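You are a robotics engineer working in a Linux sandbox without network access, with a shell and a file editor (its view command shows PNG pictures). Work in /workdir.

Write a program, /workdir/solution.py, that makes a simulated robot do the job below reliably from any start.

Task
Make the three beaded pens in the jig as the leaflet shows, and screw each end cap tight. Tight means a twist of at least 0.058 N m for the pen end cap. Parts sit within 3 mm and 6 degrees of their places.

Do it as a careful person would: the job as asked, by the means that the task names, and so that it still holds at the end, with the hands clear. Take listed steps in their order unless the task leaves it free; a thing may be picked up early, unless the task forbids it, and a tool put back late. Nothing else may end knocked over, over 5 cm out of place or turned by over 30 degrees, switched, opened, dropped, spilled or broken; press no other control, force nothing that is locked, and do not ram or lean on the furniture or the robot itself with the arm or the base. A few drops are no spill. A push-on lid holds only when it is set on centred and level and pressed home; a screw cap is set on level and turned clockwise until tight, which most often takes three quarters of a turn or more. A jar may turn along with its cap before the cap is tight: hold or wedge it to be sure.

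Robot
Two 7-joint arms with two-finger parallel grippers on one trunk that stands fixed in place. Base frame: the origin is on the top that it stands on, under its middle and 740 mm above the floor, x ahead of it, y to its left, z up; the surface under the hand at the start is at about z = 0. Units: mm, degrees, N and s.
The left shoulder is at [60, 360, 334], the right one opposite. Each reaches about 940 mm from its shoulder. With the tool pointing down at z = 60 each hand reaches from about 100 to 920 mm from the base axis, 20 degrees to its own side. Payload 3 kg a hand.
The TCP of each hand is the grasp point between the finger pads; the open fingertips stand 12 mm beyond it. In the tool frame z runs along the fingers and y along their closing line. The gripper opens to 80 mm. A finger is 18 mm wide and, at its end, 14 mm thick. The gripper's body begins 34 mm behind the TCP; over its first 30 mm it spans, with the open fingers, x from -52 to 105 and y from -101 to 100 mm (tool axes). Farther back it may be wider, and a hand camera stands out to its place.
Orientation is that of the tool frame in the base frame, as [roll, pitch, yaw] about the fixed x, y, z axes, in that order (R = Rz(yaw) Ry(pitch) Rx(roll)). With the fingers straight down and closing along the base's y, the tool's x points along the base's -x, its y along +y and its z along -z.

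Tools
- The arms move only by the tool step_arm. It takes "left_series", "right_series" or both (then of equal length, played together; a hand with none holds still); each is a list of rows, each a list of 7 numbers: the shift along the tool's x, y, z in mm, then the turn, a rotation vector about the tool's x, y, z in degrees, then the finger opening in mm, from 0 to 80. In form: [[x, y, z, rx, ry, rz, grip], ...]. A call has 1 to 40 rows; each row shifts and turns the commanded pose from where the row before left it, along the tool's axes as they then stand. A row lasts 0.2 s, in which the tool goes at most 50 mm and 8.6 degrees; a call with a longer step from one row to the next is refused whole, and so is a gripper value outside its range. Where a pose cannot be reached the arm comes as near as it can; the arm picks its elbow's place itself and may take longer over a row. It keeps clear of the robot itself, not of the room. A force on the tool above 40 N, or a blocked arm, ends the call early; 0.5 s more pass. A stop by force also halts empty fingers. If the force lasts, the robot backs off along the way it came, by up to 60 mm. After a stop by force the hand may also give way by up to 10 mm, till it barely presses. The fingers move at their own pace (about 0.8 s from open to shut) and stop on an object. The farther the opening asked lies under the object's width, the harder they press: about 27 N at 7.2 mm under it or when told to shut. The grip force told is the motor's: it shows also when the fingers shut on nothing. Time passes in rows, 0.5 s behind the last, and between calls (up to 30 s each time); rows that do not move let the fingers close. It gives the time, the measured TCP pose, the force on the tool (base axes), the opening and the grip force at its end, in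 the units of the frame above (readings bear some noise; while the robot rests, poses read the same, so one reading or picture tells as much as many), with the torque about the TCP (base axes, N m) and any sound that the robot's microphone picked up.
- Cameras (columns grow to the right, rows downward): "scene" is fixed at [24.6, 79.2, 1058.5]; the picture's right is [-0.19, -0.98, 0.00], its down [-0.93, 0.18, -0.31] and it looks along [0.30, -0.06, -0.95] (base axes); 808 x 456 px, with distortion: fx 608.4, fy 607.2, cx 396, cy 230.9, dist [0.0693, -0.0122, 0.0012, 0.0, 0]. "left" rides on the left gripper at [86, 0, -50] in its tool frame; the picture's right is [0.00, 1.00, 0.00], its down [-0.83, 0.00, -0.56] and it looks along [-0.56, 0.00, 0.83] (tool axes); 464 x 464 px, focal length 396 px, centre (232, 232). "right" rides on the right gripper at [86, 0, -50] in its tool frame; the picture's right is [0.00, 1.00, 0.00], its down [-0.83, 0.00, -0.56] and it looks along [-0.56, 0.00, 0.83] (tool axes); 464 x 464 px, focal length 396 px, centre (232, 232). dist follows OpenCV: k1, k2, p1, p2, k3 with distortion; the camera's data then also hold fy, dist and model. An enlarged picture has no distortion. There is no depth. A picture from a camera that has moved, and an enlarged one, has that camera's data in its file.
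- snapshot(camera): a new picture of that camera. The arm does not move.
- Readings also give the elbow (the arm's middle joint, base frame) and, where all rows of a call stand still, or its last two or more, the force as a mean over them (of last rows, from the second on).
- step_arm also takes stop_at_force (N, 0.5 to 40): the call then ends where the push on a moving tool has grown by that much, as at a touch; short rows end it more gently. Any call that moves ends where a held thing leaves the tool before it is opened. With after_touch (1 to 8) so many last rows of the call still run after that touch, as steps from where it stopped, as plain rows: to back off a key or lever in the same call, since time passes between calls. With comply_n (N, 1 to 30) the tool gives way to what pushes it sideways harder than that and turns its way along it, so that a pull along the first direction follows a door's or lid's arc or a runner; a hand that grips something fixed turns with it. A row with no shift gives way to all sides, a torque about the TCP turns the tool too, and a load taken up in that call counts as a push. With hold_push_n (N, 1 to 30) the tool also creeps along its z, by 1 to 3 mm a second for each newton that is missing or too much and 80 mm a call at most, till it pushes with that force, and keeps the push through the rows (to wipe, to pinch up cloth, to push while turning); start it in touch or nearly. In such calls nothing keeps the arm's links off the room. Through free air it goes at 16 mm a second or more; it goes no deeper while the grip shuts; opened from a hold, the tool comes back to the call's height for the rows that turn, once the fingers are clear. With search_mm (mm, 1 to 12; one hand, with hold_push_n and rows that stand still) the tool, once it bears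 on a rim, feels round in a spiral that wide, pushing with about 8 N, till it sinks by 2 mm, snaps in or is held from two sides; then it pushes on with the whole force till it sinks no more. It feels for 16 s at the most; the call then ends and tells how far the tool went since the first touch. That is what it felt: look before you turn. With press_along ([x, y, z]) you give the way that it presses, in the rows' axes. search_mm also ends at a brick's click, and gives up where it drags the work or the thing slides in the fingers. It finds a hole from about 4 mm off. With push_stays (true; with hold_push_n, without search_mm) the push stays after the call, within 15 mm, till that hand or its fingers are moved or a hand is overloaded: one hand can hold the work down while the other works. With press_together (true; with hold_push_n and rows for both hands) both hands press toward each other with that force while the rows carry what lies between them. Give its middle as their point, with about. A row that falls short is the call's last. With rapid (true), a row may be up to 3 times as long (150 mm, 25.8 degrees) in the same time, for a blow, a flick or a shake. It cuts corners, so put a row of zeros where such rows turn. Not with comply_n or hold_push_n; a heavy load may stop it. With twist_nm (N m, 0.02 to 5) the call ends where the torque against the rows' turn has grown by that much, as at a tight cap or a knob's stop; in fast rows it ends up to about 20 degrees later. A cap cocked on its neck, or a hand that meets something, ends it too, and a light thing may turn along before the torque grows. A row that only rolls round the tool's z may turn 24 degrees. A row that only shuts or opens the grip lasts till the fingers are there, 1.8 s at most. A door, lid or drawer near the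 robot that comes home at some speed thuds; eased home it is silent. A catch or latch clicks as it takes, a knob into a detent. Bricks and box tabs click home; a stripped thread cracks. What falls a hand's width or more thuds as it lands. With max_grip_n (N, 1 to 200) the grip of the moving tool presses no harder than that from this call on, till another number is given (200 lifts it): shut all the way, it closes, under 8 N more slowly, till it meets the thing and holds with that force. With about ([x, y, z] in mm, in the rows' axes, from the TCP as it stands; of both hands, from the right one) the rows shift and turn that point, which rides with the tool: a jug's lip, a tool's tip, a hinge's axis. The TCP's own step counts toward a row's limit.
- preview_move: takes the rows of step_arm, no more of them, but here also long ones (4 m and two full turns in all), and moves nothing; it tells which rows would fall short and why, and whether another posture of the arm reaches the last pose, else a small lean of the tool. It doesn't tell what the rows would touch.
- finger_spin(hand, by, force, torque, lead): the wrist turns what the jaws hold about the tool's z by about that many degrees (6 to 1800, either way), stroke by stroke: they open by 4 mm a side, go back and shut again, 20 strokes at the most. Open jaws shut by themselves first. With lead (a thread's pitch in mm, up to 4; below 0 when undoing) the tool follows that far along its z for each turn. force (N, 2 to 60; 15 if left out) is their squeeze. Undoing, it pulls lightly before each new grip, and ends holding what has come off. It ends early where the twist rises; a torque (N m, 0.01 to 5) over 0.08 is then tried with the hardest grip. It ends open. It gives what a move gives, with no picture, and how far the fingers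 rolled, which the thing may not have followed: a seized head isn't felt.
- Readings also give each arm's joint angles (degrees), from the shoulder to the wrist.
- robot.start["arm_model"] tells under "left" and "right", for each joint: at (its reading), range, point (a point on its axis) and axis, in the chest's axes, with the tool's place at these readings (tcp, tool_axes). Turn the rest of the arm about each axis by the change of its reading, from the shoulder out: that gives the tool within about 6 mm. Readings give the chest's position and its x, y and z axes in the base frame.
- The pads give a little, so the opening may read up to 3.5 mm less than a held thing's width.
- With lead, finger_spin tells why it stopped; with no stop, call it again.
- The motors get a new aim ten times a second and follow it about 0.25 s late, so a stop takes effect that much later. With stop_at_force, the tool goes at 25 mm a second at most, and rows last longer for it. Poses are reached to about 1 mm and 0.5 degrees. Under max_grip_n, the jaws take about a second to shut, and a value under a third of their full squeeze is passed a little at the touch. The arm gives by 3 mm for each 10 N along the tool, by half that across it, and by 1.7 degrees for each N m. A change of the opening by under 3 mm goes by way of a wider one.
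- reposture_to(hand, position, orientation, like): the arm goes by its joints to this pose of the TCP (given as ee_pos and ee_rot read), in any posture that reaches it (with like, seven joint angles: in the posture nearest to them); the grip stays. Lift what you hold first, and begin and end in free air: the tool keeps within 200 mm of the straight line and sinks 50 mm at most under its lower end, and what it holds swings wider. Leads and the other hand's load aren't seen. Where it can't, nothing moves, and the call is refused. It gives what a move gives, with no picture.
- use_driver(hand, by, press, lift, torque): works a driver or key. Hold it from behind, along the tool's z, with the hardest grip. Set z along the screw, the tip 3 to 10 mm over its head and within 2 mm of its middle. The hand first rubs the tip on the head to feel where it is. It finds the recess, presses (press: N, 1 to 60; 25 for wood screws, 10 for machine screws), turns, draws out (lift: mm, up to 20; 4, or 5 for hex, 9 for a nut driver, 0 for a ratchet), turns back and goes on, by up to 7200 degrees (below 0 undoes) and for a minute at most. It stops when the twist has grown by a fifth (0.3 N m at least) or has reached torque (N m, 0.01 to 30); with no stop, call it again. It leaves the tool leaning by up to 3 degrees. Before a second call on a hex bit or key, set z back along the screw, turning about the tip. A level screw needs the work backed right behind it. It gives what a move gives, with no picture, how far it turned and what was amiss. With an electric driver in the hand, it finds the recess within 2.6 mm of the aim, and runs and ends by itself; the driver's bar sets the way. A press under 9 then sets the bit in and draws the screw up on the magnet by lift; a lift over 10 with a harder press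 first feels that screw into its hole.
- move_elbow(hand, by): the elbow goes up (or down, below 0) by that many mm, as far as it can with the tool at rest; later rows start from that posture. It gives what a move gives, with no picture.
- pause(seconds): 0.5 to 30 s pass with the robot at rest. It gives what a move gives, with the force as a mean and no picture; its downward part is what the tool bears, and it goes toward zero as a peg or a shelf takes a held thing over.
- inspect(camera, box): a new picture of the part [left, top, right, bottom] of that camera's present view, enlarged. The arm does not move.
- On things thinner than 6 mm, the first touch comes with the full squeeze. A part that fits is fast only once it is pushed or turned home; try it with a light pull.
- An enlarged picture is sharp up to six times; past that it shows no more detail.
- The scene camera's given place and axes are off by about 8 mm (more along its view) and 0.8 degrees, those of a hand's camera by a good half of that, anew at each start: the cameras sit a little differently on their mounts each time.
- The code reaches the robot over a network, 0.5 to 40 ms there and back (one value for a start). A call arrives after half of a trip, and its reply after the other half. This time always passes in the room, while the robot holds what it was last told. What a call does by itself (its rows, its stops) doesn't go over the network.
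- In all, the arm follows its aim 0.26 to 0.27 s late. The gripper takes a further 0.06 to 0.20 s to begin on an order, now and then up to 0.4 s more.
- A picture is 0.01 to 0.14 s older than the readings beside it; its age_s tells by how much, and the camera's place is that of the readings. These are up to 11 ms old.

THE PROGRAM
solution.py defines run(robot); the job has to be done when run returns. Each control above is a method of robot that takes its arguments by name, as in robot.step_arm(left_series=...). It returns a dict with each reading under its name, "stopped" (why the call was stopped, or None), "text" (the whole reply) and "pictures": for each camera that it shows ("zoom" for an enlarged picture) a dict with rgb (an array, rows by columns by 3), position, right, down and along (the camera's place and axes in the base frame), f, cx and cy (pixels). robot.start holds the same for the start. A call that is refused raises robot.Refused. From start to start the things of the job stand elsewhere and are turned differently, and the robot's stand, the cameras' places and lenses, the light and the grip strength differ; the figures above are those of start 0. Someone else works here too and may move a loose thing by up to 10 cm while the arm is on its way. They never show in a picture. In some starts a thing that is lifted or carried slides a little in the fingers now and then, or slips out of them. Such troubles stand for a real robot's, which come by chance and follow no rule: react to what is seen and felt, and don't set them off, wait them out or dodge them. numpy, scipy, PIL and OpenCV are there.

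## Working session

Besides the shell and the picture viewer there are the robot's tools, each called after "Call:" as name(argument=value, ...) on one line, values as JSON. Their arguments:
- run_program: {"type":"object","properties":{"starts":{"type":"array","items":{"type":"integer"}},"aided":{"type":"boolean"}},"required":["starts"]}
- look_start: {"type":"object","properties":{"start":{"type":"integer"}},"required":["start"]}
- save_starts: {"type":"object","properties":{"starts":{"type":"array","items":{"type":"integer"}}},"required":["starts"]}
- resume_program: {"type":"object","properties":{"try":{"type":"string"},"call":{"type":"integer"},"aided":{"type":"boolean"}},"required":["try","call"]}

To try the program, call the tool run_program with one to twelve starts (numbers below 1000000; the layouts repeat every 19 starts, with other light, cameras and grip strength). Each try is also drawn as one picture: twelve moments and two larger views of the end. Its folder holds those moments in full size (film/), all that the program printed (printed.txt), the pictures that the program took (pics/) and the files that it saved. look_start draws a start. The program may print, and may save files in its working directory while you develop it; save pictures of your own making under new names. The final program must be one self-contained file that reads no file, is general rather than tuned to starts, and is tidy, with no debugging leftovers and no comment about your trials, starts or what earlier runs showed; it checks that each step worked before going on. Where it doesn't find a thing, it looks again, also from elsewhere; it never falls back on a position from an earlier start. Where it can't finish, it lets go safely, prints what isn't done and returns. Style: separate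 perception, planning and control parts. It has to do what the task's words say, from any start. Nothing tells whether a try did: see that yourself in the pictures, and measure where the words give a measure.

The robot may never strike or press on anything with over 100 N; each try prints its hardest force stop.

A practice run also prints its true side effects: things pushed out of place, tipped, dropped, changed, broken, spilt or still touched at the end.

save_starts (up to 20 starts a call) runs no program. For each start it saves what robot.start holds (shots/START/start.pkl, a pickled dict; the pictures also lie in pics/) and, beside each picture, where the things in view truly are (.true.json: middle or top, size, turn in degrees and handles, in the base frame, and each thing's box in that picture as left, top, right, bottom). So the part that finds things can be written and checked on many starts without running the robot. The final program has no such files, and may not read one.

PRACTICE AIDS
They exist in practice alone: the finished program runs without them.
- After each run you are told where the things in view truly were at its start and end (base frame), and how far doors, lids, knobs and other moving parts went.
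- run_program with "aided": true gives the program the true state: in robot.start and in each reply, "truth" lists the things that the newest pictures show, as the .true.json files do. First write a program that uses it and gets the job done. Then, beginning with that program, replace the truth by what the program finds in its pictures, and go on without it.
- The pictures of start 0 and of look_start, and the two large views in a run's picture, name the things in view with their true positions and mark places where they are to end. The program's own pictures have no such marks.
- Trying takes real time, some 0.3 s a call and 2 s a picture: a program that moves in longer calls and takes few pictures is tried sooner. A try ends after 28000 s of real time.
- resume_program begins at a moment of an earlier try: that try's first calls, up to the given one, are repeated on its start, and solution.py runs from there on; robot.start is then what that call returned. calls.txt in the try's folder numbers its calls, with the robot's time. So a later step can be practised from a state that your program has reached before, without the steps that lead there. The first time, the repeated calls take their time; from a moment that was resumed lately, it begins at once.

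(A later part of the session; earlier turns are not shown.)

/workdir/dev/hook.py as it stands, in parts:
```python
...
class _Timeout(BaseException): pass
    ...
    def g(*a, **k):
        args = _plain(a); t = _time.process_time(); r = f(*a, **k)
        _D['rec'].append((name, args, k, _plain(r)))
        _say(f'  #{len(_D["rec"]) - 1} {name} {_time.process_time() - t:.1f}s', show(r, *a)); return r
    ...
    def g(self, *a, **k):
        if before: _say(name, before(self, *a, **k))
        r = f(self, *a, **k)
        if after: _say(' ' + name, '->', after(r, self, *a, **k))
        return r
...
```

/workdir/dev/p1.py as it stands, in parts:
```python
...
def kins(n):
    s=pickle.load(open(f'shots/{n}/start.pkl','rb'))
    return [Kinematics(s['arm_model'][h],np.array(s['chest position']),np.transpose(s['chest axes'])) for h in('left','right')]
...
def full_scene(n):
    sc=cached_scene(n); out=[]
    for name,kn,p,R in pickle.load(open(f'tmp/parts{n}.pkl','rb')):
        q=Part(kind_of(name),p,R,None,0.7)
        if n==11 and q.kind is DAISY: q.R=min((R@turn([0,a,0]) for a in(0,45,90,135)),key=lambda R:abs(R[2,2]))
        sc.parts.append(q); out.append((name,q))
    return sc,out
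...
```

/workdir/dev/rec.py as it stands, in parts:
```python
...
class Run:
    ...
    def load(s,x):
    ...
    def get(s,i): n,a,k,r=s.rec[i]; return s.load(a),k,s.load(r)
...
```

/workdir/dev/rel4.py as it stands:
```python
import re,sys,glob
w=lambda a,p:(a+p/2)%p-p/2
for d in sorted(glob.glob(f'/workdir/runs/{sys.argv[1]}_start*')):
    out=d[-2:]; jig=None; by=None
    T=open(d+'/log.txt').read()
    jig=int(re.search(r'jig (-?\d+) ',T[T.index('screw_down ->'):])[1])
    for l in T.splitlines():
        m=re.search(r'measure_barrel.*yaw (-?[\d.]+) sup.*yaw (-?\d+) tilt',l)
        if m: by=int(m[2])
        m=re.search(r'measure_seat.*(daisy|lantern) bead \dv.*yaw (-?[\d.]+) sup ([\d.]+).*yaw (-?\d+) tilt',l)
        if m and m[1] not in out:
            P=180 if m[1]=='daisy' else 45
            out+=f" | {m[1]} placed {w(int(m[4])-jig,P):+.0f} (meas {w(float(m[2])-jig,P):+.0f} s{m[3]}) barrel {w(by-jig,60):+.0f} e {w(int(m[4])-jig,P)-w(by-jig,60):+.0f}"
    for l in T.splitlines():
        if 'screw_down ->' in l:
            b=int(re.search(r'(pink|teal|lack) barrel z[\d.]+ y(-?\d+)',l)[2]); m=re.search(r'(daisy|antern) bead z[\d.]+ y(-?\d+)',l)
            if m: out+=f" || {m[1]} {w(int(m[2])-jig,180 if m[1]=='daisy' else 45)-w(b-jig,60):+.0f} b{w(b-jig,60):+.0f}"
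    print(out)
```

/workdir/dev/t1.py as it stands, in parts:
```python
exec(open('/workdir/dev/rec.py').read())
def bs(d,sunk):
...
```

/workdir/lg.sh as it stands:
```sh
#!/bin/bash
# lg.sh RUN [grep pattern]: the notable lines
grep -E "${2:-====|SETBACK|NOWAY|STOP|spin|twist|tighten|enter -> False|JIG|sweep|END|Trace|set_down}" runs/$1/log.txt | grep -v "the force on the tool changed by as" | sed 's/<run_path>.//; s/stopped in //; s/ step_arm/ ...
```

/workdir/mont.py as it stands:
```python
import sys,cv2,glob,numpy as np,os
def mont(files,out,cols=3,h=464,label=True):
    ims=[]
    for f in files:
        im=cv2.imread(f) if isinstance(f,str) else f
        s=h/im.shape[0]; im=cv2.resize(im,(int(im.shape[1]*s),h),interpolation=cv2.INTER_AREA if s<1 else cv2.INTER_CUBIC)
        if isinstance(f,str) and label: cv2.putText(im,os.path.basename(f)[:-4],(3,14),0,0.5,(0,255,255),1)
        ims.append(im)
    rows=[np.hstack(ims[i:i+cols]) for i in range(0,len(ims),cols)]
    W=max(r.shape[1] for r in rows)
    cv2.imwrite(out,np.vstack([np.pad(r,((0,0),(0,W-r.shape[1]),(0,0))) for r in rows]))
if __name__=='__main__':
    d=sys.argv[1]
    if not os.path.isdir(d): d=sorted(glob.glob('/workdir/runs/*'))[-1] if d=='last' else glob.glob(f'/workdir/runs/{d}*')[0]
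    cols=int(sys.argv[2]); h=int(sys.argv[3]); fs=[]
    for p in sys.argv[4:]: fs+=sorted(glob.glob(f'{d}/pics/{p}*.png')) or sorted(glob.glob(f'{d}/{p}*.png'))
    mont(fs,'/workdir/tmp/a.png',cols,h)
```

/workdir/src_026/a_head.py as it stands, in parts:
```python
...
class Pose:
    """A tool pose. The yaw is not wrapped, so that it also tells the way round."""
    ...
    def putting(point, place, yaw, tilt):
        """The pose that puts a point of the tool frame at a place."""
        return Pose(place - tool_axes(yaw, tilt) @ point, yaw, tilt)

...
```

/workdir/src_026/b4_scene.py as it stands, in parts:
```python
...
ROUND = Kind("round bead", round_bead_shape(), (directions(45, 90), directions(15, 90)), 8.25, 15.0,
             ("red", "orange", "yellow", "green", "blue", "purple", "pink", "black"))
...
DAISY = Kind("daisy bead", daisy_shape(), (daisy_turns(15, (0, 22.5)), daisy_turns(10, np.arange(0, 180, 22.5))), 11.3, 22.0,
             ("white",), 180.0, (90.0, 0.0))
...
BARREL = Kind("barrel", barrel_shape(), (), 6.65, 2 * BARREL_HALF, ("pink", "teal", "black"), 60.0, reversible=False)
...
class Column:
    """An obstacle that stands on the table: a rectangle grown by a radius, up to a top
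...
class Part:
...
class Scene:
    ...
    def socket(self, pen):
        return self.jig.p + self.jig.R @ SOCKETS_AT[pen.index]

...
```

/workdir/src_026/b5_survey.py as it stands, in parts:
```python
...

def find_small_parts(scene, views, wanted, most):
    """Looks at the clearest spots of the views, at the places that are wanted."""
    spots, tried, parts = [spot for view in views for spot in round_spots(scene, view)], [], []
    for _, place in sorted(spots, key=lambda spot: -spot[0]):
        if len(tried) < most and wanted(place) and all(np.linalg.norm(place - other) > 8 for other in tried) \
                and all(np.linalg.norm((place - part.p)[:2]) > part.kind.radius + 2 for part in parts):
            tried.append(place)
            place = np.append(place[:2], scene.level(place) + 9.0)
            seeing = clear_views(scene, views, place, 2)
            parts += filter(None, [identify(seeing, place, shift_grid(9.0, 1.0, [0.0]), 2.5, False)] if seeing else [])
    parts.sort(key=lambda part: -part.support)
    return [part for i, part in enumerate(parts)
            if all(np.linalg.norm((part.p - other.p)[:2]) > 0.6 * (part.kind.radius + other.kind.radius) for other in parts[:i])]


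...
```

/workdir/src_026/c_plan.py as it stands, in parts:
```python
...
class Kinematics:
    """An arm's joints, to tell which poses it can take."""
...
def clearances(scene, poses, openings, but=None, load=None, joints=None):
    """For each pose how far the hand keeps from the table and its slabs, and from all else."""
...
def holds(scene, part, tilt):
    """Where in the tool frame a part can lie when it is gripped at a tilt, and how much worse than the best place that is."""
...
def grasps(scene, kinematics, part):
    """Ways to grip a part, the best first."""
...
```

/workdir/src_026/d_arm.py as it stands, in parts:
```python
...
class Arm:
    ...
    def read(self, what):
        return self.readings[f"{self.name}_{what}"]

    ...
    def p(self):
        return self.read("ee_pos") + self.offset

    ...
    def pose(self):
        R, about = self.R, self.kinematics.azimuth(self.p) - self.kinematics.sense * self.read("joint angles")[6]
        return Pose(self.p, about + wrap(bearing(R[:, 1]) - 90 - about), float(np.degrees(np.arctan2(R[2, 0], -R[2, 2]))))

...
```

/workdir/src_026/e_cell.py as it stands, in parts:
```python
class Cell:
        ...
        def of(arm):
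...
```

View /workdir/tmp/a.png

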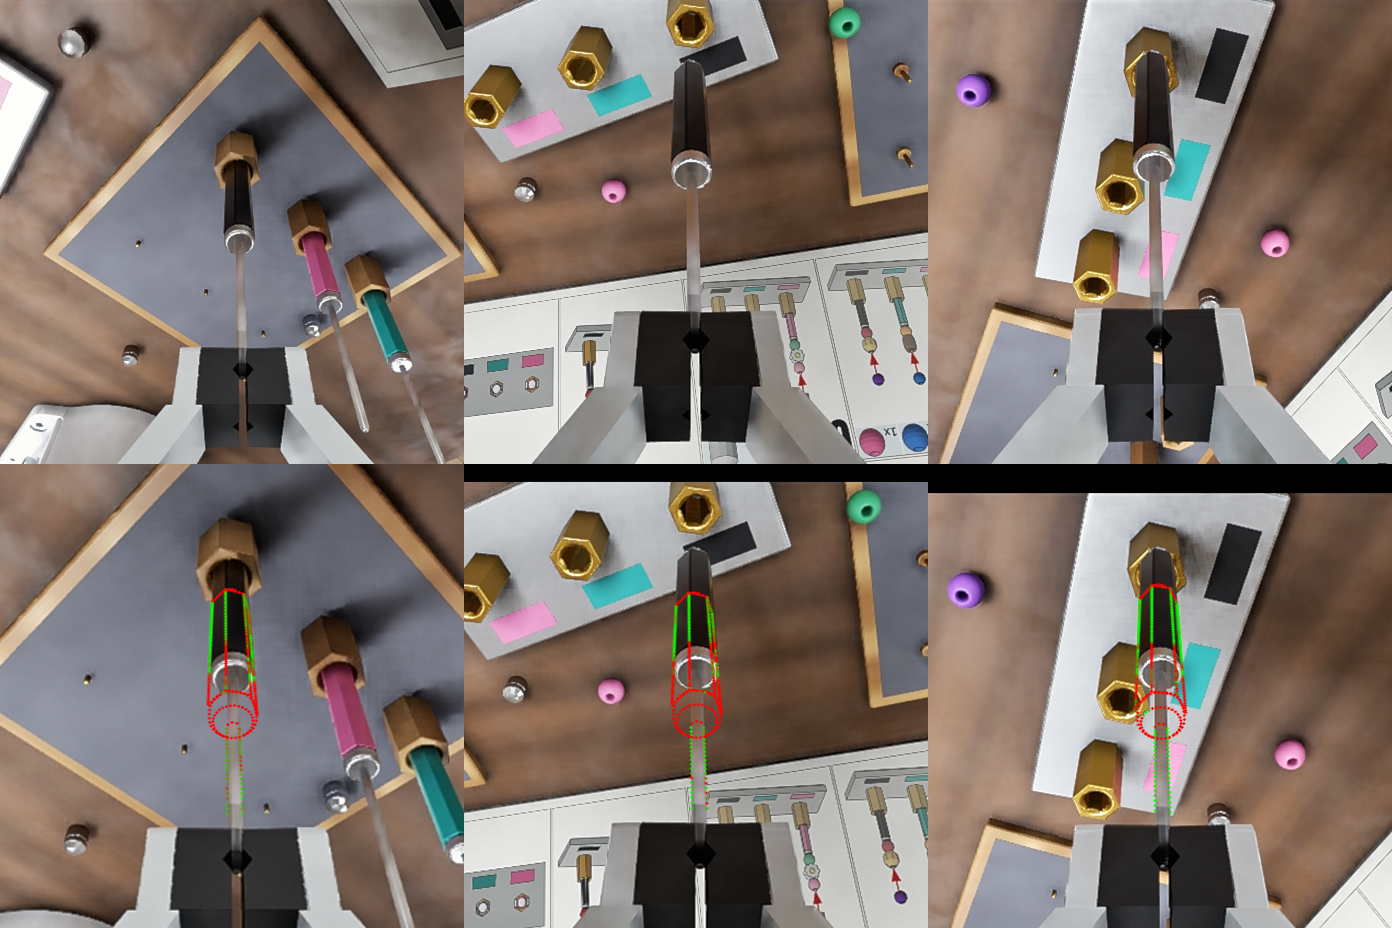

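```bash
cd /workdir && cat dev/p1.py dev/p2.py | head -70; python3 - <<'E'
import pickle,cv2,numpy as np
s=pickle.load(open('/workdir/shots/0/start.pkl','rb'))
for h in('left','right'): print(s['arm_model'][h]['range'])
print(cv2.__version__, hasattr(cv2,'createLineSegmentDetector'))
ims=[cv2.resize(pickle.load(open(f'/workdir/shots/{n}/start.pkl','rb'))['pictures']['scene']['rgb'][:,:,::-1],(606,342)) for n in (1,3,7,10,12,15,17,18,13)]
cv2.imwrite('tmp/a.png',np.vstack([np.hstack(ims[i:i+3]) for i in (0,3,6)]))
E
```

```text
import os; os.environ['OMP_NUM_THREADS']='1'; os.environ['OPENBLAS_NUM_THREADS']='1'
exec(open('/workdir/dev/f4.py').read().split("if __name__=='__main__':\n  FAINT")[0])
def kins(n):
    s=pickle.load(open(f'shots/{n}/start.pkl','rb'))
    return [Kinematics(s['arm_model'][h],np.array(s['chest position']),np.transpose(s['chest axes'])) for h in('left','right')]
def kind_of(name): return next(k for w,k in(('round',ROUND),('wooden',WOODEN),('lantern',LANTERN),('daisy',DAISY),('cap',CAP)) if w in name)
def full_scene(n):
    sc=cached_scene(n); out=[]
    for name,kn,p,R in pickle.load(open(f'tmp/parts{n}.pkl','rb')):
        q=Part(kind_of(name),p,R,None,0.7)
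        if n==11 and q.kind is DAISY: q.R=min((R@turn([0,a,0]) for a in(0,45,90,135)),key=lambda R:abs(R[2,2]))
        sc.parts.append(q); out.append((name,q))
    return sc,out
if __name__=='__main__':
  for n in map(int,sys.argv[1:]):
    sc,P=full_scene(n); KK=kins(n); P+=[('barrel',q) for q in sc.parts[:3]]
    pen=sc.pens[1]
    for name,q in P:
        if 'yellow' in name or 'black bead' in name: continue
        o=f'{n} {name[-12:]:12s} {q.p[:2].round()} {q.lean:.0f}: '
        pen.barrel=None if q.kind is BARREL else Part(BARREL,sc.socket(pen)+[0,0,33],np.eye(3),None)
        for k in KK:
            t0=time.time(); g=next(grasps(sc,k,q),None); t1=time.time()
            if not g: o+=f'none {t1-t0:.1f}s | '; continue
            pl=next(placings(sc,k,g.load,g.opening,pen,g.pose.yaw),None); t2=time.time()
            v=next(viewpoints(sc,k,q.p if q.kind is not BARREL else q.tip,(110,180,260),0,20,None,[],q),None); t3=time.time()
            r=pl and next(routes(sc,k,g.pose.raised(30),pl.pose.raised(50),g.opening,g.load),None); t4=time.time()
            o+=f'c{g.cost:.1f} y{g.pose.yaw:.0f} t{g.pose.tilt} z{g.pose.p[2]:.1f} d{int(g.direct)} -> '+(f'y{pl.pose.yaw:.0f} t{pl.pose.tilt:.0f}' if pl else 'NOPL')+(f' v{v.cost:.1f}' if v else ' NOVIEW')+(f' h{r[0][0].p[2]:.0f}' if r else ' NOROUTE')+' %.1f %.1f %.1f %.1f | '%(t1-t0,t2-t1,t3-t2,t4-t3)
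        print(o)
exec(open('/workdir/dev/p1.py').read().split("if __name__=='__main__':\n  for n in map")[0])
for n in map(int,sys.argv[1:]):
    sc,P=full_scene(n); KK=kins(n); P+=[('barrel',q) for q in sc.parts[:3]]
    pen=sc.pens[1]
    for name,q in P:
        if 'yellow' in name or 'black bead' in name: continue
        pen.barrel=None if q.kind is BARREL else Part(BARREL,sc.socket(pen)+[0,0,33],np.eye(3),None)
        o=f'{n} {name.replace(" bead","")[-8:]:8s} {q.p[:2].round()} {q.lean:.0f}: '; good=False
        for k in KK:
            g=next(grasps(sc,k,q),None)
            if not g: o+=f'none | '; continue
            pl=next(placings(sc,k,g.load,g.opening,pen,g.pose.yaw),None)
            eyes=[]; at=q.p if q.kind is not BARREL else q.tip; vs=''
            for i in range(2):
                v=next(viewpoints(sc,k,at,(110,180,260) if q.kind is not BARREL else (45,90),0,20,None,eyes,q),None)
                if v: eyes.append(v.pose.p+v.pose.R@CAMERA_AT)
            vs=f' v{angle_between(eyes[0]-at,eyes[1]-at):.0f}' if len(eyes)==2 else ' NOVIEW'
            r=pl and next(routes(sc,k,g.pose.raised(30),pl.pose.raised(50),g.opening,g.load),None)
            o+=f'c{g.cost:.1f} y{g.pose.yaw:.0f} t{g.pose.tilt} d{int(g.direct)} -> '+(f'y{pl.pose.yaw:.0f} t{pl.pose.tilt:.0f}' if pl else 'NOPL')+vs+(f' h{r[0][-1].p[2]:.0f}' if r else ' NOROUTE')+' | '
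            good|=bool(g.cost<3.5 and pl and r and len(eyes)==2 and angle_between(eyes[0]-at,eyes[1]-at)>25)
        if not good: print(o)
[[-164.0, 164.0], [-99.0, 99.0], [-164.0, 164.0], [6.0, 174.0], [-164.0, 164.0], [-33.0, 179.0], [-209.0, 119.0]]
[[-164.0, 164.0], [-99.0, 99.0], [-164.0, 164.0], [6.0, 174.0], [-164.0, 164.0], [-33.0, 179.0], [-209.0, 119.0]]
4.12.0 True
```

View /workdir/tmp/a.png

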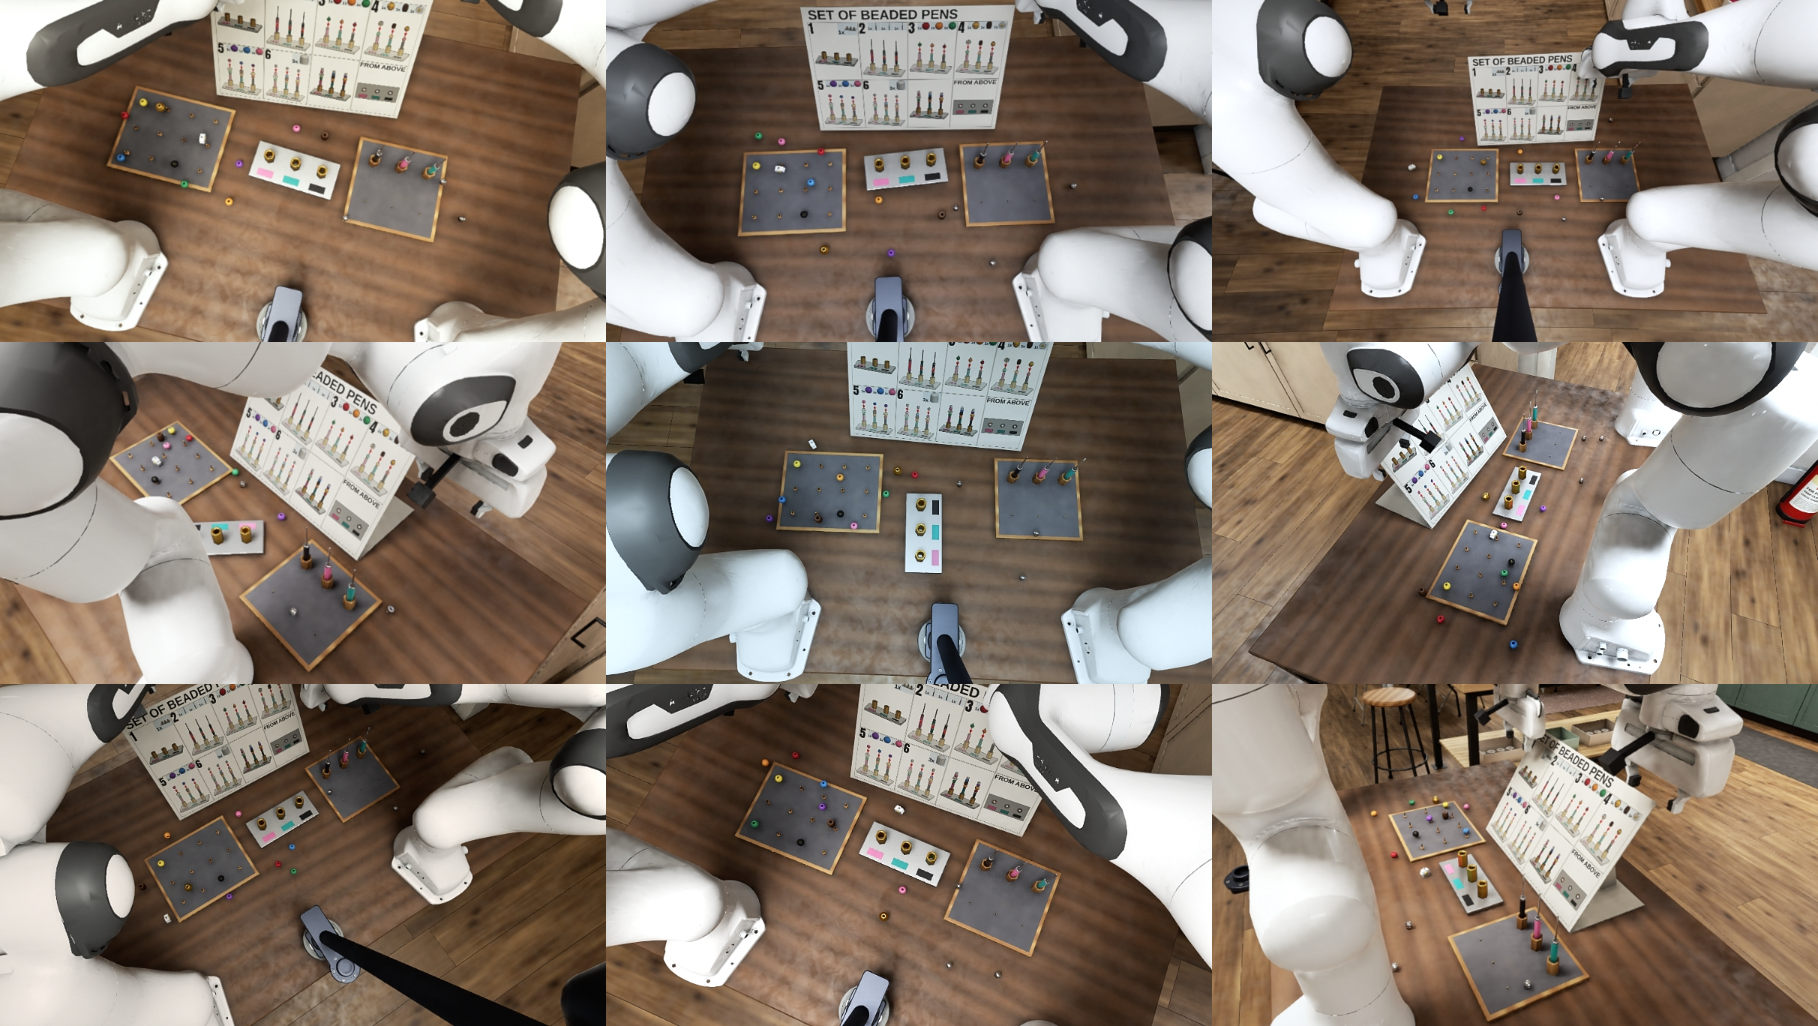

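```bash
cd /workdir && ./lg.sh 026_start64 | sed -n 1,14p; grep -E "survey ->" runs/026_start64/log.txt | cut -c1-200; cat > tmp/v.py <<'E'
exec(open('/workdir/dev/p1.py').read().split("if __name__=='__main__':\n  for n in map")[0])
def future(sc):
    for pen in sc.pens:
        pen.barrel=Part(BARREL,sc.socket(pen)+[0,0,33],np.eye(3),None); pen.stack=[BARREL,ROUND,DAISY,ROUND]
for n in range(19):
    sc,P=full_scene(n); KK=kins(n); future(sc); sc.parts=sc.parts[3:]
    for name,q in P:
        if 'yellow' in name or 'black bead' in name: continue
        G=[next(grasps(sc,k,q),None) for k in KK]
        c=min([g.cost for g in G if g],default=99)
        if c>4: print(n,name,q.p.round(),round(q.lean),[g and (round(g.cost,1),round(g.pose.yaw),g.pose.tilt,g.direct) for g in G], ((q.p-sc.jig.p)@sc.jig.R).round(), ((q.p-sc.leaflet.p)@sc.leaflet.R).round())
E
python3 tmp/v.py
```

```text
   2     4 sweep_table (0, 0, 0)
 125   189 fit ======== pink barrel -> pink  real 409 cpu 53
 169   258 fit ======== teal barrel -> teal  real 500 cpu 60
 214   334 fit ======== black barrel -> black  real 572 cpu 66
 255   405 fit ======== green round bead -> pink  real 637 cpu 72
 298   483 fit ======== orange round bead -> teal  real 700 cpu 79
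 304   512 recover SETBACK Setback: no way to grip it was found
 312   556 recover SETBACK Setback: no way to grip it was found
 320   600 recover SETBACK Setback: no way to grip it was found
 328   646 recover SETBACK Setback: no way to grip it was found
 336   690 recover SETBACK Setback: no way to grip it was found
 344   733 recover SETBACK Setback: no way to grip it was found
 352   778 recover SETBACK Setback: no way to grip it was found
 360   827 recover SETBACK Setback: no way to grip it was found
  77    82  survey -> jig  [284.5 -90.1  -0. ] lean 0.0 yaw -90.0 sup 0.69 leaflet  [406.7 -88.8   0. ] lean 0.0 yaw 2.7 sup 0.62 [[-0.96, 2.48, -0.56, 0.52, -0.25, -0.06, 0.67, -0.3, -0.2], [-0.96, -
0 gold lantern bead [213. 395.  10.] 0 [(np.float64(4.2), 9, 45, True), (np.float64(4.1), 189, -12, True)] [-385. -122.   10.] [-254.  415.   10.]Traceback (most recent call last):
  File "/workdir/tmp/v.py", line 6, in <module>
    sc,P=full_scene(n); KK=kins(n); future(sc); sc.parts=sc.parts[3:]
         ~~~~~~~~~~^^^
  File "<string>", line 8, in full_scene
  File "<string>", line 4, in cached_scene
KeyError: 1
```

```bash
cd /workdir && ls tmp/parts*; cat > tmp/v.py <<'E'
exec(open('/workdir/dev/p1.py').read().split("if __name__=='__main__':\n  for n in map")[0])
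r=Run('026_start64'); i=r.of('find_small_parts')[0]; a,k,res=r.get(i); sc=a[0]; sc.parts=res
sc.fixed=[Column(np.array([60,360.]),400,97),Column(np.array([60,-360.]),400,97),Column(np.array([4,0.]),400,70)]
for pen in sc.pens:
    pen.barrel=Part(BARREL,sc.socket(pen)+[0,0,33],np.eye(3),None); pen.stack=[BARREL,ROUND,DAISY,ROUND]
q=min(res,key=lambda q:np.linalg.norm(q.p-[372,-31,7])); print(q.p,q.lean,[sc.socket(p) for p in sc.pens],sc.leaflet.p)
KK=kins(0)
out=[]
for tilt in range(-50,75,4):
  for yaw in range(-180,180,5):
    P=[Pose.putting(pt,q.p,yaw,tilt) for pt,poor in holds(sc,q,tilt)]
    if not P: continue
    f,rest=clearances(sc,P,22.5,but=q); j=np.argmax(np.minimum(f+3,rest)); out.append((min(f[j]+3,rest[j]),yaw,tilt,f[j],rest[j]))
out.sort(reverse=True); print(np.array(out[:15]))
E
python3 tmp/v.py; ls runs/026_start64/film
```

```text
tmp/parts0.pkl
tmp/parts10.pkl
tmp/parts11.pkl
tmp/parts13.pkl
tmp/parts14.pkl
tmp/parts16.pkl
tmp/parts17.pkl
tmp/parts18.pkl
tmp/parts2.pkl
tmp/parts4.pkl
tmp/parts8.pkl
tmp/parts9.pkl
00_0s.png
01_50s.png
02_139s.png
03_211s.png
04_299s.png
05_462s.png
06_658s.png
07_1044s.png
08_1222s.png
09_1431s.png
10_1824s.png
11_2142s.pngTraceback (most recent call last):
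  File "/workdir/tmp/v.py", line 2, in <module>
    r=Run('026_start64'); i=r.of('find_small_parts')[0]; a,k,res=r.get(i); sc=a[0]; sc.parts=res
      ^^^
NameError: name 'Run' is not defined
```

View /workdir/runs/026_start64/film.png

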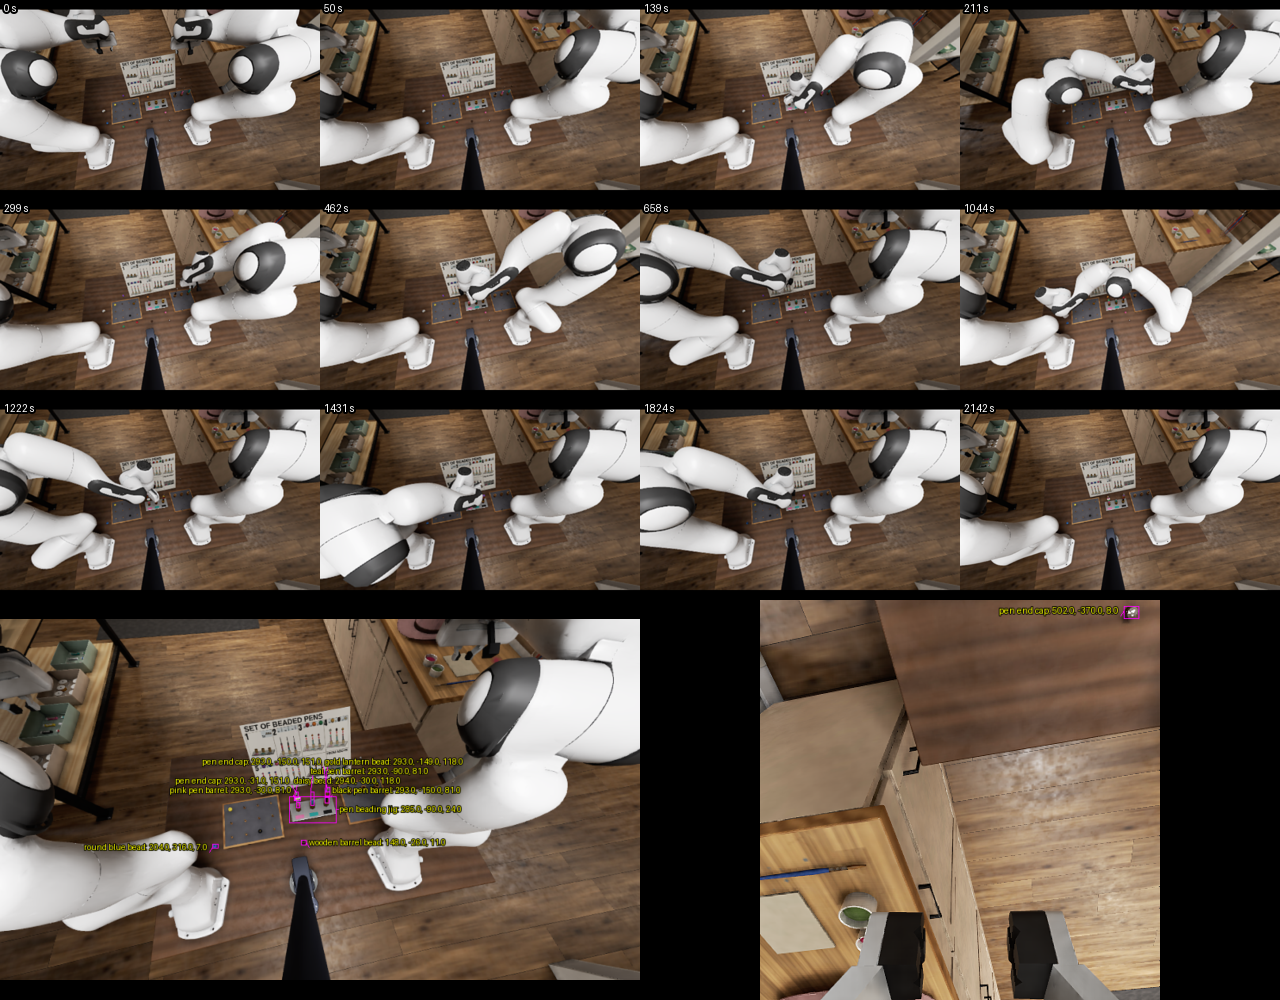

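```bash
cd /workdir && cat >> dev/rec.py <<'E'
def kins(n=0):
    s=pickle.load(open(f'/workdir/shots/{n%19}/start.pkl','rb'))
    return [Kinematics(s['arm_model'][h],np.array(s['chest position']),np.transpose(s['chest axes'])) for h in('left','right')]
def scene_of(r):
    a,k,res=r.get(r.of('find_small_parts')[0]); sc=a[0]; sc.parts=sc.parts+res
    sc.fixed=[Column(np.array([60,360.]),400,97),Column(np.array([60,-360.]),400,97),Column(np.array([4,0.]),400,70)]
    return sc
def future(sc):
    sc.parts=[q for q in sc.parts if q.kind is not BARREL]
    for pen in sc.pens:
        pen.barrel=Part(BARREL,sc.socket(pen)+[0,0,33],np.eye(3),None); pen.stack=[BARREL,ROUND,DAISY,ROUND]
    return sc
E
cat > tmp/v.py <<'E'
exec(open('/workdir/dev/rec.py').read())
sc=future(scene_of(Run('026_start64')))
q=min(sc.parts,key=lambda q:np.linalg.norm(q.p-[372,-31,7])); print(q.p,q.lean,[sc.socket(p) for p in sc.pens],sc.leaflet.p)
KK=kins(0)
out=[]
for tilt in range(-50,75,4):
  for yaw in range(-180,180,5):
    P=[Pose.putting(pt,q.p,yaw,tilt) for pt,poor in holds(sc,q,tilt)]
    if not P: continue
    f,rest=clearances(sc,P,22.5,but=q); j=np.argmax(np.minimum(f+3,rest)); out.append((min(f[j]+3,rest[j]),yaw,tilt,f[j],rest[j]))
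out.sort(reverse=True); print(np.array(out[:15]))
for g in islice(grasps(sc,KK[0],q),5): print(g.cost,g.pose,g.direct)
for g in islice(grasps(sc,KK[1],q),5): print(g.cost,g.pose,g.direct)
E
python3 tmp/v.py; grep -n -A12 "orange round" runs/026_start64/log.txt | cut -c1-200
```

```text
[371.8  -31.21   6.52] 2.312397247456701 [array([292.44, -30.12,  48.  ]), array([292.46, -90.12,  48.  ]), array([ 292.48, -150.12,   48.  ])] [406.68 -88.77   0.  ]
[[   3.01  -25.     -2.      1.7     3.01]
 [   1.27  -25.     -6.      1.7     1.27]
 [   1.16  -20.     -6.      1.7     1.16]
 [   0.37  -25.      2.      1.7     0.37]
 [  -0.23  -20.    -10.      1.7    -0.23]
 [  -0.96  -20.     -2.      1.7    -0.96]
 [  -1.08 -145.     10.      1.7    -1.08]
 [  -2.08  -25.      6.      1.7    -2.08]
 [  -2.6  -145.     14.      1.7    -2.6 ]
 [  -2.65 -140.     10.      1.7    -2.65]
 [  -3.   -150.     14.      1.7    -3.  ]
 [  -3.12  -30.     -2.      1.7    -3.12]
 [  -3.32   15.    -10.      1.7    -3.32]
 [  -3.4    15.     -6.      1.7    -3.4 ]
 [  -3.5   -20.      2.      1.7    -3.5 ]]
96: 298   483 fit ======== orange round bead -> teal  real 700 cpu 79
97- 304   512   #69 measure_part 2.4s 2v round bead [371.4 -31.    7.4] lean 0.0 yaw 1.8 sup 0.74 hsv [31.850000381469727, 0.7599999904632568, 0.7599999904632568] <orange bead err [-0.6  0.   0.4] yaw
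98- 304   512 recover SETBACK <run_path>.Setback: no way to grip it was found
99- 312   556   #70 measure_part 2.2s 2v round bead [371.6 -30.9   7.4] lean 0.0 yaw -2.6 sup 0.78 hsv [31.709999084472656, 0.75, 0.8199999928474426] <orange bead err [-0.4  0.1  0.4] yaw -7 tilt 0>
100- 312   556 recover SETBACK <run_path>.Setback: no way to grip it was found
101- 320   600   #71 measure_part 2.4s 2v round bead [371.4 -31.1   7.7] lean 0.0 yaw 1.1 sup 0.80 hsv [33.47999954223633, 0.75, 0.8100000023841858] <orange bead err [-0.6 -0.1  0.7] yaw -7 tilt 0>
102- 320   600 recover SETBACK <run_path>.Setback: no way to grip it was found
103- 328   646   #72 measure_part 2.2s 2v round bead [371.5 -31.1   7.3] lean 0.0 yaw -4.1 sup 0.79 hsv [33.130001068115234, 0.75, 0.7699999809265137] <orange bead err [-0.5 -0.1  0.3] yaw -7 tilt 0>
104- 328   646 recover SETBACK <run_path>.Setback: no way to grip it was found
105- 336   690   #73 measure_part 2.0s 2v round bead [371.6 -31.    7.4] lean 0.0 yaw -0.2 sup 0.79 hsv [32.369998931884766, 0.7400000095367432, 0.7699999809265137] <orange bead err [-0.4  0.   0.4] y
106- 336   690 recover SETBACK <run_path>.Setback: no way to grip it was found
107- 344   733   #74 measure_part 2.3s 2v round bead [371.4 -30.8   7.6] lean 0.0 yaw 2.4 sup 0.78 hsv [33.04999923706055, 0.75, 0.800000011920929] <orange bead err [-0.6  0.2  0.6] yaw -7 tilt 0>
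108- 344   733 recover SETBACK <run_path>.Setback: no way to grip it was found
```

```bash
cd /workdir && python3 dev/rel4.py 026; grep -h "measure_seat" runs/026_start{57,59,60,61}/log.txt | grep -E "daisy|lantern" | cut -c1-190 | head -40
```

```text
57 | daisy placed +0 (meas -2 s0.60) barrel +0 e +0 | lantern placed +0 (meas +0 s0.71) barrel +0 e +0 || daisy -1 b-8 || antern -12 b-8
58 | daisy placed +1 (meas +0 s0.72) barrel +1 e +0 | lantern placed +0 (meas +1 s0.73) barrel +0 e +0 || daisy -19 b-8 || antern +1 b-4
59 | daisy placed +0 (meas -1 s0.65) barrel +1 e -1 | lantern placed +0 (meas -0 s0.75) barrel +0 e +0 || daisy -1 b-8 || antern +10 b-7
60 | daisy placed +0 (meas -0 s0.73) barrel +0 e +0 | lantern placed +0 (meas -1 s0.75) barrel +2 e -2 || daisy -3 b-8 || antern -3 b-8
61 | daisy placed +0 (meas -0 s0.63) barrel +0 e +0 | lantern placed +0 (meas +0 s0.71) barrel -3 e +3 || daisy -1 b-8 || antern +18 b-8
62 | daisy placed +2 (meas +0 s0.65) barrel +4 e -2 | lantern placed +2 (meas +2 s0.71) barrel +0 e +2 || daisy -20 b-8
63 | daisy placed +0 (meas -1 s0.67) barrel +2 e -2 | lantern placed +0 (meas -1 s0.77) barrel +4 e -4 || daisy -29 b-8 || antern +3 b-7
64 | daisy placed +1 (meas -1 s0.64) barrel +2 e -1 | lantern placed +0 (meas +0 s0.64) barrel +3 e -3 || daisy +52 b-7 || antern -3 b-6
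65 | daisy placed +0 (meas -0 s0.59) barrel -2 e +2 | lantern placed -1 (meas -1 s0.76) barrel +0 e -1 || daisy +2 b-8 || antern +18 b-8
66 | lantern placed +0 (meas -0 s0.71) barrel +3 e -3 || antern -4 b-8
 407   619   #91 measure_seat 0.1s daisy bead 1v  [343.1  68.8 117.8] lean 1.7 yaw -91.6 sup 0.60 over 0.1 <daisy bead err [ 0.1 -0.2 -0.2] yaw 90 tilt 0>
 488   755   #105 measure_seat 0.2s lantern bead 1v  [342.3 -51.  117.8] lean 0.6 yaw -44.6 sup 0.71 over 0.2 <gold lantern bead err [ 0.3  0.  -0.2] yaw -90 tilt 0>
 702  1167   #137 measure_seat 0.3s daisy bead 2v  [343.2  69.3 117.7] lean 0.5 yaw 80.1 sup 0.44 over -0.1 <daisy bead err [ 0.2  0.3 -0.3] yaw 79 tilt 0>
 895  1619   #161 measure_seat 0.3s lantern bead 2v  [343.4 -51.  117.7] lean 0.5 yaw 24.8 sup 0.57 over -0.8 <gold lantern bead err [ 0.4 -0.  -0.3] yaw -110 tilt 0>
 919  1655   #163 measure_seat 0.3s lantern bead 2v  [343.2 -50.7 117.4] lean 0.3 yaw 16.2 sup 0.54 over -0.4 <gold lantern bead err [ 0.2  0.3 -0.6] yaw -119 tilt 0>
 943  1690   #165 measure_seat 0.2s lantern bead 2v  [344.9 -52.6 118.1] lean 0.6 yaw 23.0 sup 0.43 over 0.4 <gold lantern bead err [-0.1  0.4  0.1] yaw -113 tilt 2>
 967  1726   #167 measure_seat 0.3s lantern bead 2v  [343.7 -51.2 117.4] lean 0.5 yaw 15.2 sup 0.57 over -0.7 <gold lantern bead err [-0.3 -0.2 -0.6] yaw -120 tilt 0>
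 991  1760   #169 measure_seat 0.3s lantern bead 2v  [343.2 -51.  117.6] lean 0.7 yaw 4.7 sup 0.51 over -0.3 <gold lantern bead err [ 0.2  0.  -0.4] yaw -130 tilt 0>
1059  1860   #174 measure_seat 0.2s lantern bead 2v  [342.2 -51.1 117.5] lean 1.3 yaw 7.9 sup 0.53 over -0.1 <gold lantern bead err [ 0.2 -0.1 -0.5] yaw -127 tilt 1>
1083  1895   #176 measure_seat 0.2s lantern bead 2v  [343.2 -50.6 117.5] lean 0.8 yaw 14.7 sup 0.56 over -0.1 <gold lantern bead err [ 0.2 -0.6 -0.5] yaw -120 tilt 0>
1107  1930   #178 measure_seat 0.3s lantern bead 2v  [342.9 -50.5 117. ] lean 0.7 yaw -1.7 sup 0.55 over -0.8 <gold lantern bead err [-0.1  0.5 -1. ] yaw -137 tilt 0>
1131  1965   #180 measure_seat 0.3s lantern bead 2v  [343.4 -51.2 117.7] lean 0.2 yaw 47.5 sup 0.55 over -0.1 <gold lantern bead err [ 0.4 -0.2 -0.3] yaw -132 tilt 0>
1153  1998   #182 measure_seat 0.3s lantern bead 2v  [342.9 -50.8 117.3] lean 0.9 yaw -3.9 sup 0.55 over -0.6 <gold lantern bead err [-0.1  0.2 -0.7] yaw -139 tilt 0>
 412   649   #91 measure_seat 0.1s daisy bead 1v  [ 244.4 -104.8  118.1] lean 1.9 yaw -78.1 sup 0.65 over -0.2 <daisy bead err [0.4 0.2 0.1] yaw 103 tilt 180>
 500   807   #105 measure_seat 0.2s lantern bead 1v  [218.   13.2 117.7] lean 0.1 yaw -32.2 sup 0.75 over -0.3 <gold lantern bead err [-0.   0.2 -0.3] yaw -167 tilt 0>
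 719  1244   #137 measure_seat 0.3s daisy bead 2v  [ 244.  -104.8  117.5] lean 1.8 yaw 94.3 sup 0.44 over 0.7 <daisy bead err [ 0.   0.2 -0.5] yaw 94 tilt 180>
 777  1337   #141 measure_seat 0.4s daisy bead 2v  [ 245.6 -104.1  117.3] lean 2.6 yaw 98.4 sup 0.41 over -1.2 <daisy bead err [-0.4 -0.1 -0.7] yaw 98 tilt 179>
 826  1409   #145 measure_seat 0.3s daisy bead 2v  [ 244.3 -104.9  117.1] lean 1.5 yaw 94.0 sup 0.46 over -0.5 <daisy bead err [-0.7  0.1 -0.9] yaw 93 tilt 180>
1025  1893   #169 measure_seat 0.3s lantern bead 2v  [217.8  13.2 117.7] lean 0.3 yaw 15.4 sup 0.63 over -0.4 <gold lantern bead err [-0.2  0.2 -0.3] yaw 150 tilt 0>
1044  1922   #171 measure_seat 0.2s lantern bead 2v  [217.6  13.3 117.6] lean 0.6 yaw 13.4 sup 0.61 over -0.6 <gold lantern bead err [-0.4  0.3 -0.4] yaw 149 tilt 0>
1068  1956   #173 measure_seat 0.2s lantern bead 2v  [217.4  12.8 117.4] lean 0.1 yaw 10.4 sup 0.64 over -0.8 <gold lantern bead err [-0.6 -0.2 -0.6] yaw 146 tilt 0>
1092  1989   #175 measure_seat 0.2s lantern bead 2v  [217.3  12.9 117.2] lean 0.6 yaw 10.6 sup 0.63 over -1.3 <gold lantern bead err [-0.7 -0.1 -0.8] yaw 146 tilt 0>
1113  2019   #177 measure_seat 0.2s lantern bead 2v  [217.9  13.2 117.7] lean 0.4 yaw 8.6 sup 0.64 over -1.2 <gold lantern bead err [-0.1  0.2 -0.3] yaw 143 tilt 0>
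 418   671   #91 measure_seat 0.1s daisy bead 1v  [332.5  14.8 116.7] lean 1.9 yaw 93.9 sup 0.73 over -1.1 <daisy bead err [-1.5  0.8 -1.3] yaw -86 tilt 2>
 502   823   #106 measure_seat 0.2s lantern bead 1v  [ 340.1 -101.8  118.1] lean 1.3 yaw -41.6 sup 0.75 over 0.5 <gold lantern bead err [0.1 0.2 0.1] yaw 49 tilt 1>
 824  1421   #148 measure_seat 0.4s daisy bead 2v  [330.9  15.9 117.2] lean 1.5 yaw 81.4 sup 0.43 over -0.2 <daisy bead err [-0.1 -0.1 -0.8] yaw -97 tilt 0>
 843  1456   #150 measure_seat 0.4s daisy bead 2v  [330.3  16.3 117.6] lean 2.7 yaw 155.3 sup 0.45 over -0.5 <daisy bead err [ 0.3  1.3 -0.4] yaw 157 tilt 0>
 863  1489   #152 measure_seat 0.4s daisy bead 2v  [329.7  16.1 117.8] lean 2.3 yaw 94.2 sup 0.47 over 0.4 <daisy bead err [-0.3  1.1 -0.2] yaw 95 tilt 0>
 887  1525   #154 measure_seat 0.2s daisy bead 2v  [329.7  16.  117.6] lean 0.9 yaw 90.5 sup 0.50 over -0.5 <daisy bead err [-0.3  1.  -0.4] yaw 91 tilt 0>
 908  1559   #156 measure_seat 0.4s daisy bead 2v  [329.9  16.4 117.9] lean 2.5 yaw 89.6 sup 0.47 over 0.9 <daisy bead err [-0.1  0.4 -0.1] yaw 90 tilt 0>
1108  2012   #180 measure_seat 0.3s lantern bead 2v  [ 339.6 -103.5  118.1] lean 0.8 yaw 38.3 sup 0.54 over 0.2 <gold lantern bead err [-0.4  0.5  0.1] yaw 39 tilt 0>
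 426   678   #94 measure_seat 0.1s daisy bead 1v  [274.8  10.6 116.6] lean 0.2 yaw -87.5 sup 0.63 over -1.4 <daisy bead err [ 0.8  0.6 -1.4] yaw -87 tilt 0>
 510   831   #108 measure_seat 0.2s lantern bead 1v  [266.7 130.7 117.1] lean 0.7 yaw -41.6 sup 0.71 over -0.7 <gold lantern bead err [ 0.7 -0.3 -0.9] yaw 48 tilt 0>
 770  1350   #147 measure_seat 0.3s daisy bead 2v  [273.5  10.3 117.5] lean 1.4 yaw 85.9 sup 0.46 over -0.4 <daisy bead err [-0.5  0.3 -0.5] yaw -94 tilt 0>
 825  1427   #151 measure_seat 0.4s daisy bead 2v  [273.9  10.1 117.7] lean 1.6 yaw 85.0 sup 0.52 over -0.4 <daisy bead err [-0.1  0.1 -0.3] yaw -95 tilt 0>
 878  1502   #155 measure_seat 0.4s daisy bead 2v  [274.2  10.4 117.6] lean 2.7 yaw 85.6 sup 0.47 over 0.3 <daisy bead err [ 0.2  0.4 -0.4] yaw -94 tilt 0>
 934  1580   #159 measure_seat 0.3s daisy bead 2v  [273.7  10.6 117.5] lean 1.5 yaw 85.5 sup 0.47 over -0.1 <daisy bead err [-0.3  0.6 -0.5] yaw -96 tilt 0>
1131  2070   #183 measure_seat 0.3s lantern bead 2v  [266.5 131.2 117.5] lean 0.8 yaw 12.2 sup 0.57 over -0.1 <gold lantern bead err [-0.5  0.2 -0.5] yaw 12 tilt 0>
1155  2105   #185 measure_seat 0.2s lantern bead 2v  [266.9 131.1 117.7] lean 0.9 yaw 9.2 sup 0.52 over -0.8 <gold lantern bead err [-0.1  0.1 -0.3] yaw 10 tilt 0>
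1178  2138   #187 measure_seat 0.3s lantern bead 2v  [267.  131.2 117.6] lean 0.6 yaw 7.8 sup 0.55 over -1.0 <gold lantern bead err [-0.   0.2 -0.4] yaw 9 tilt 0>
```

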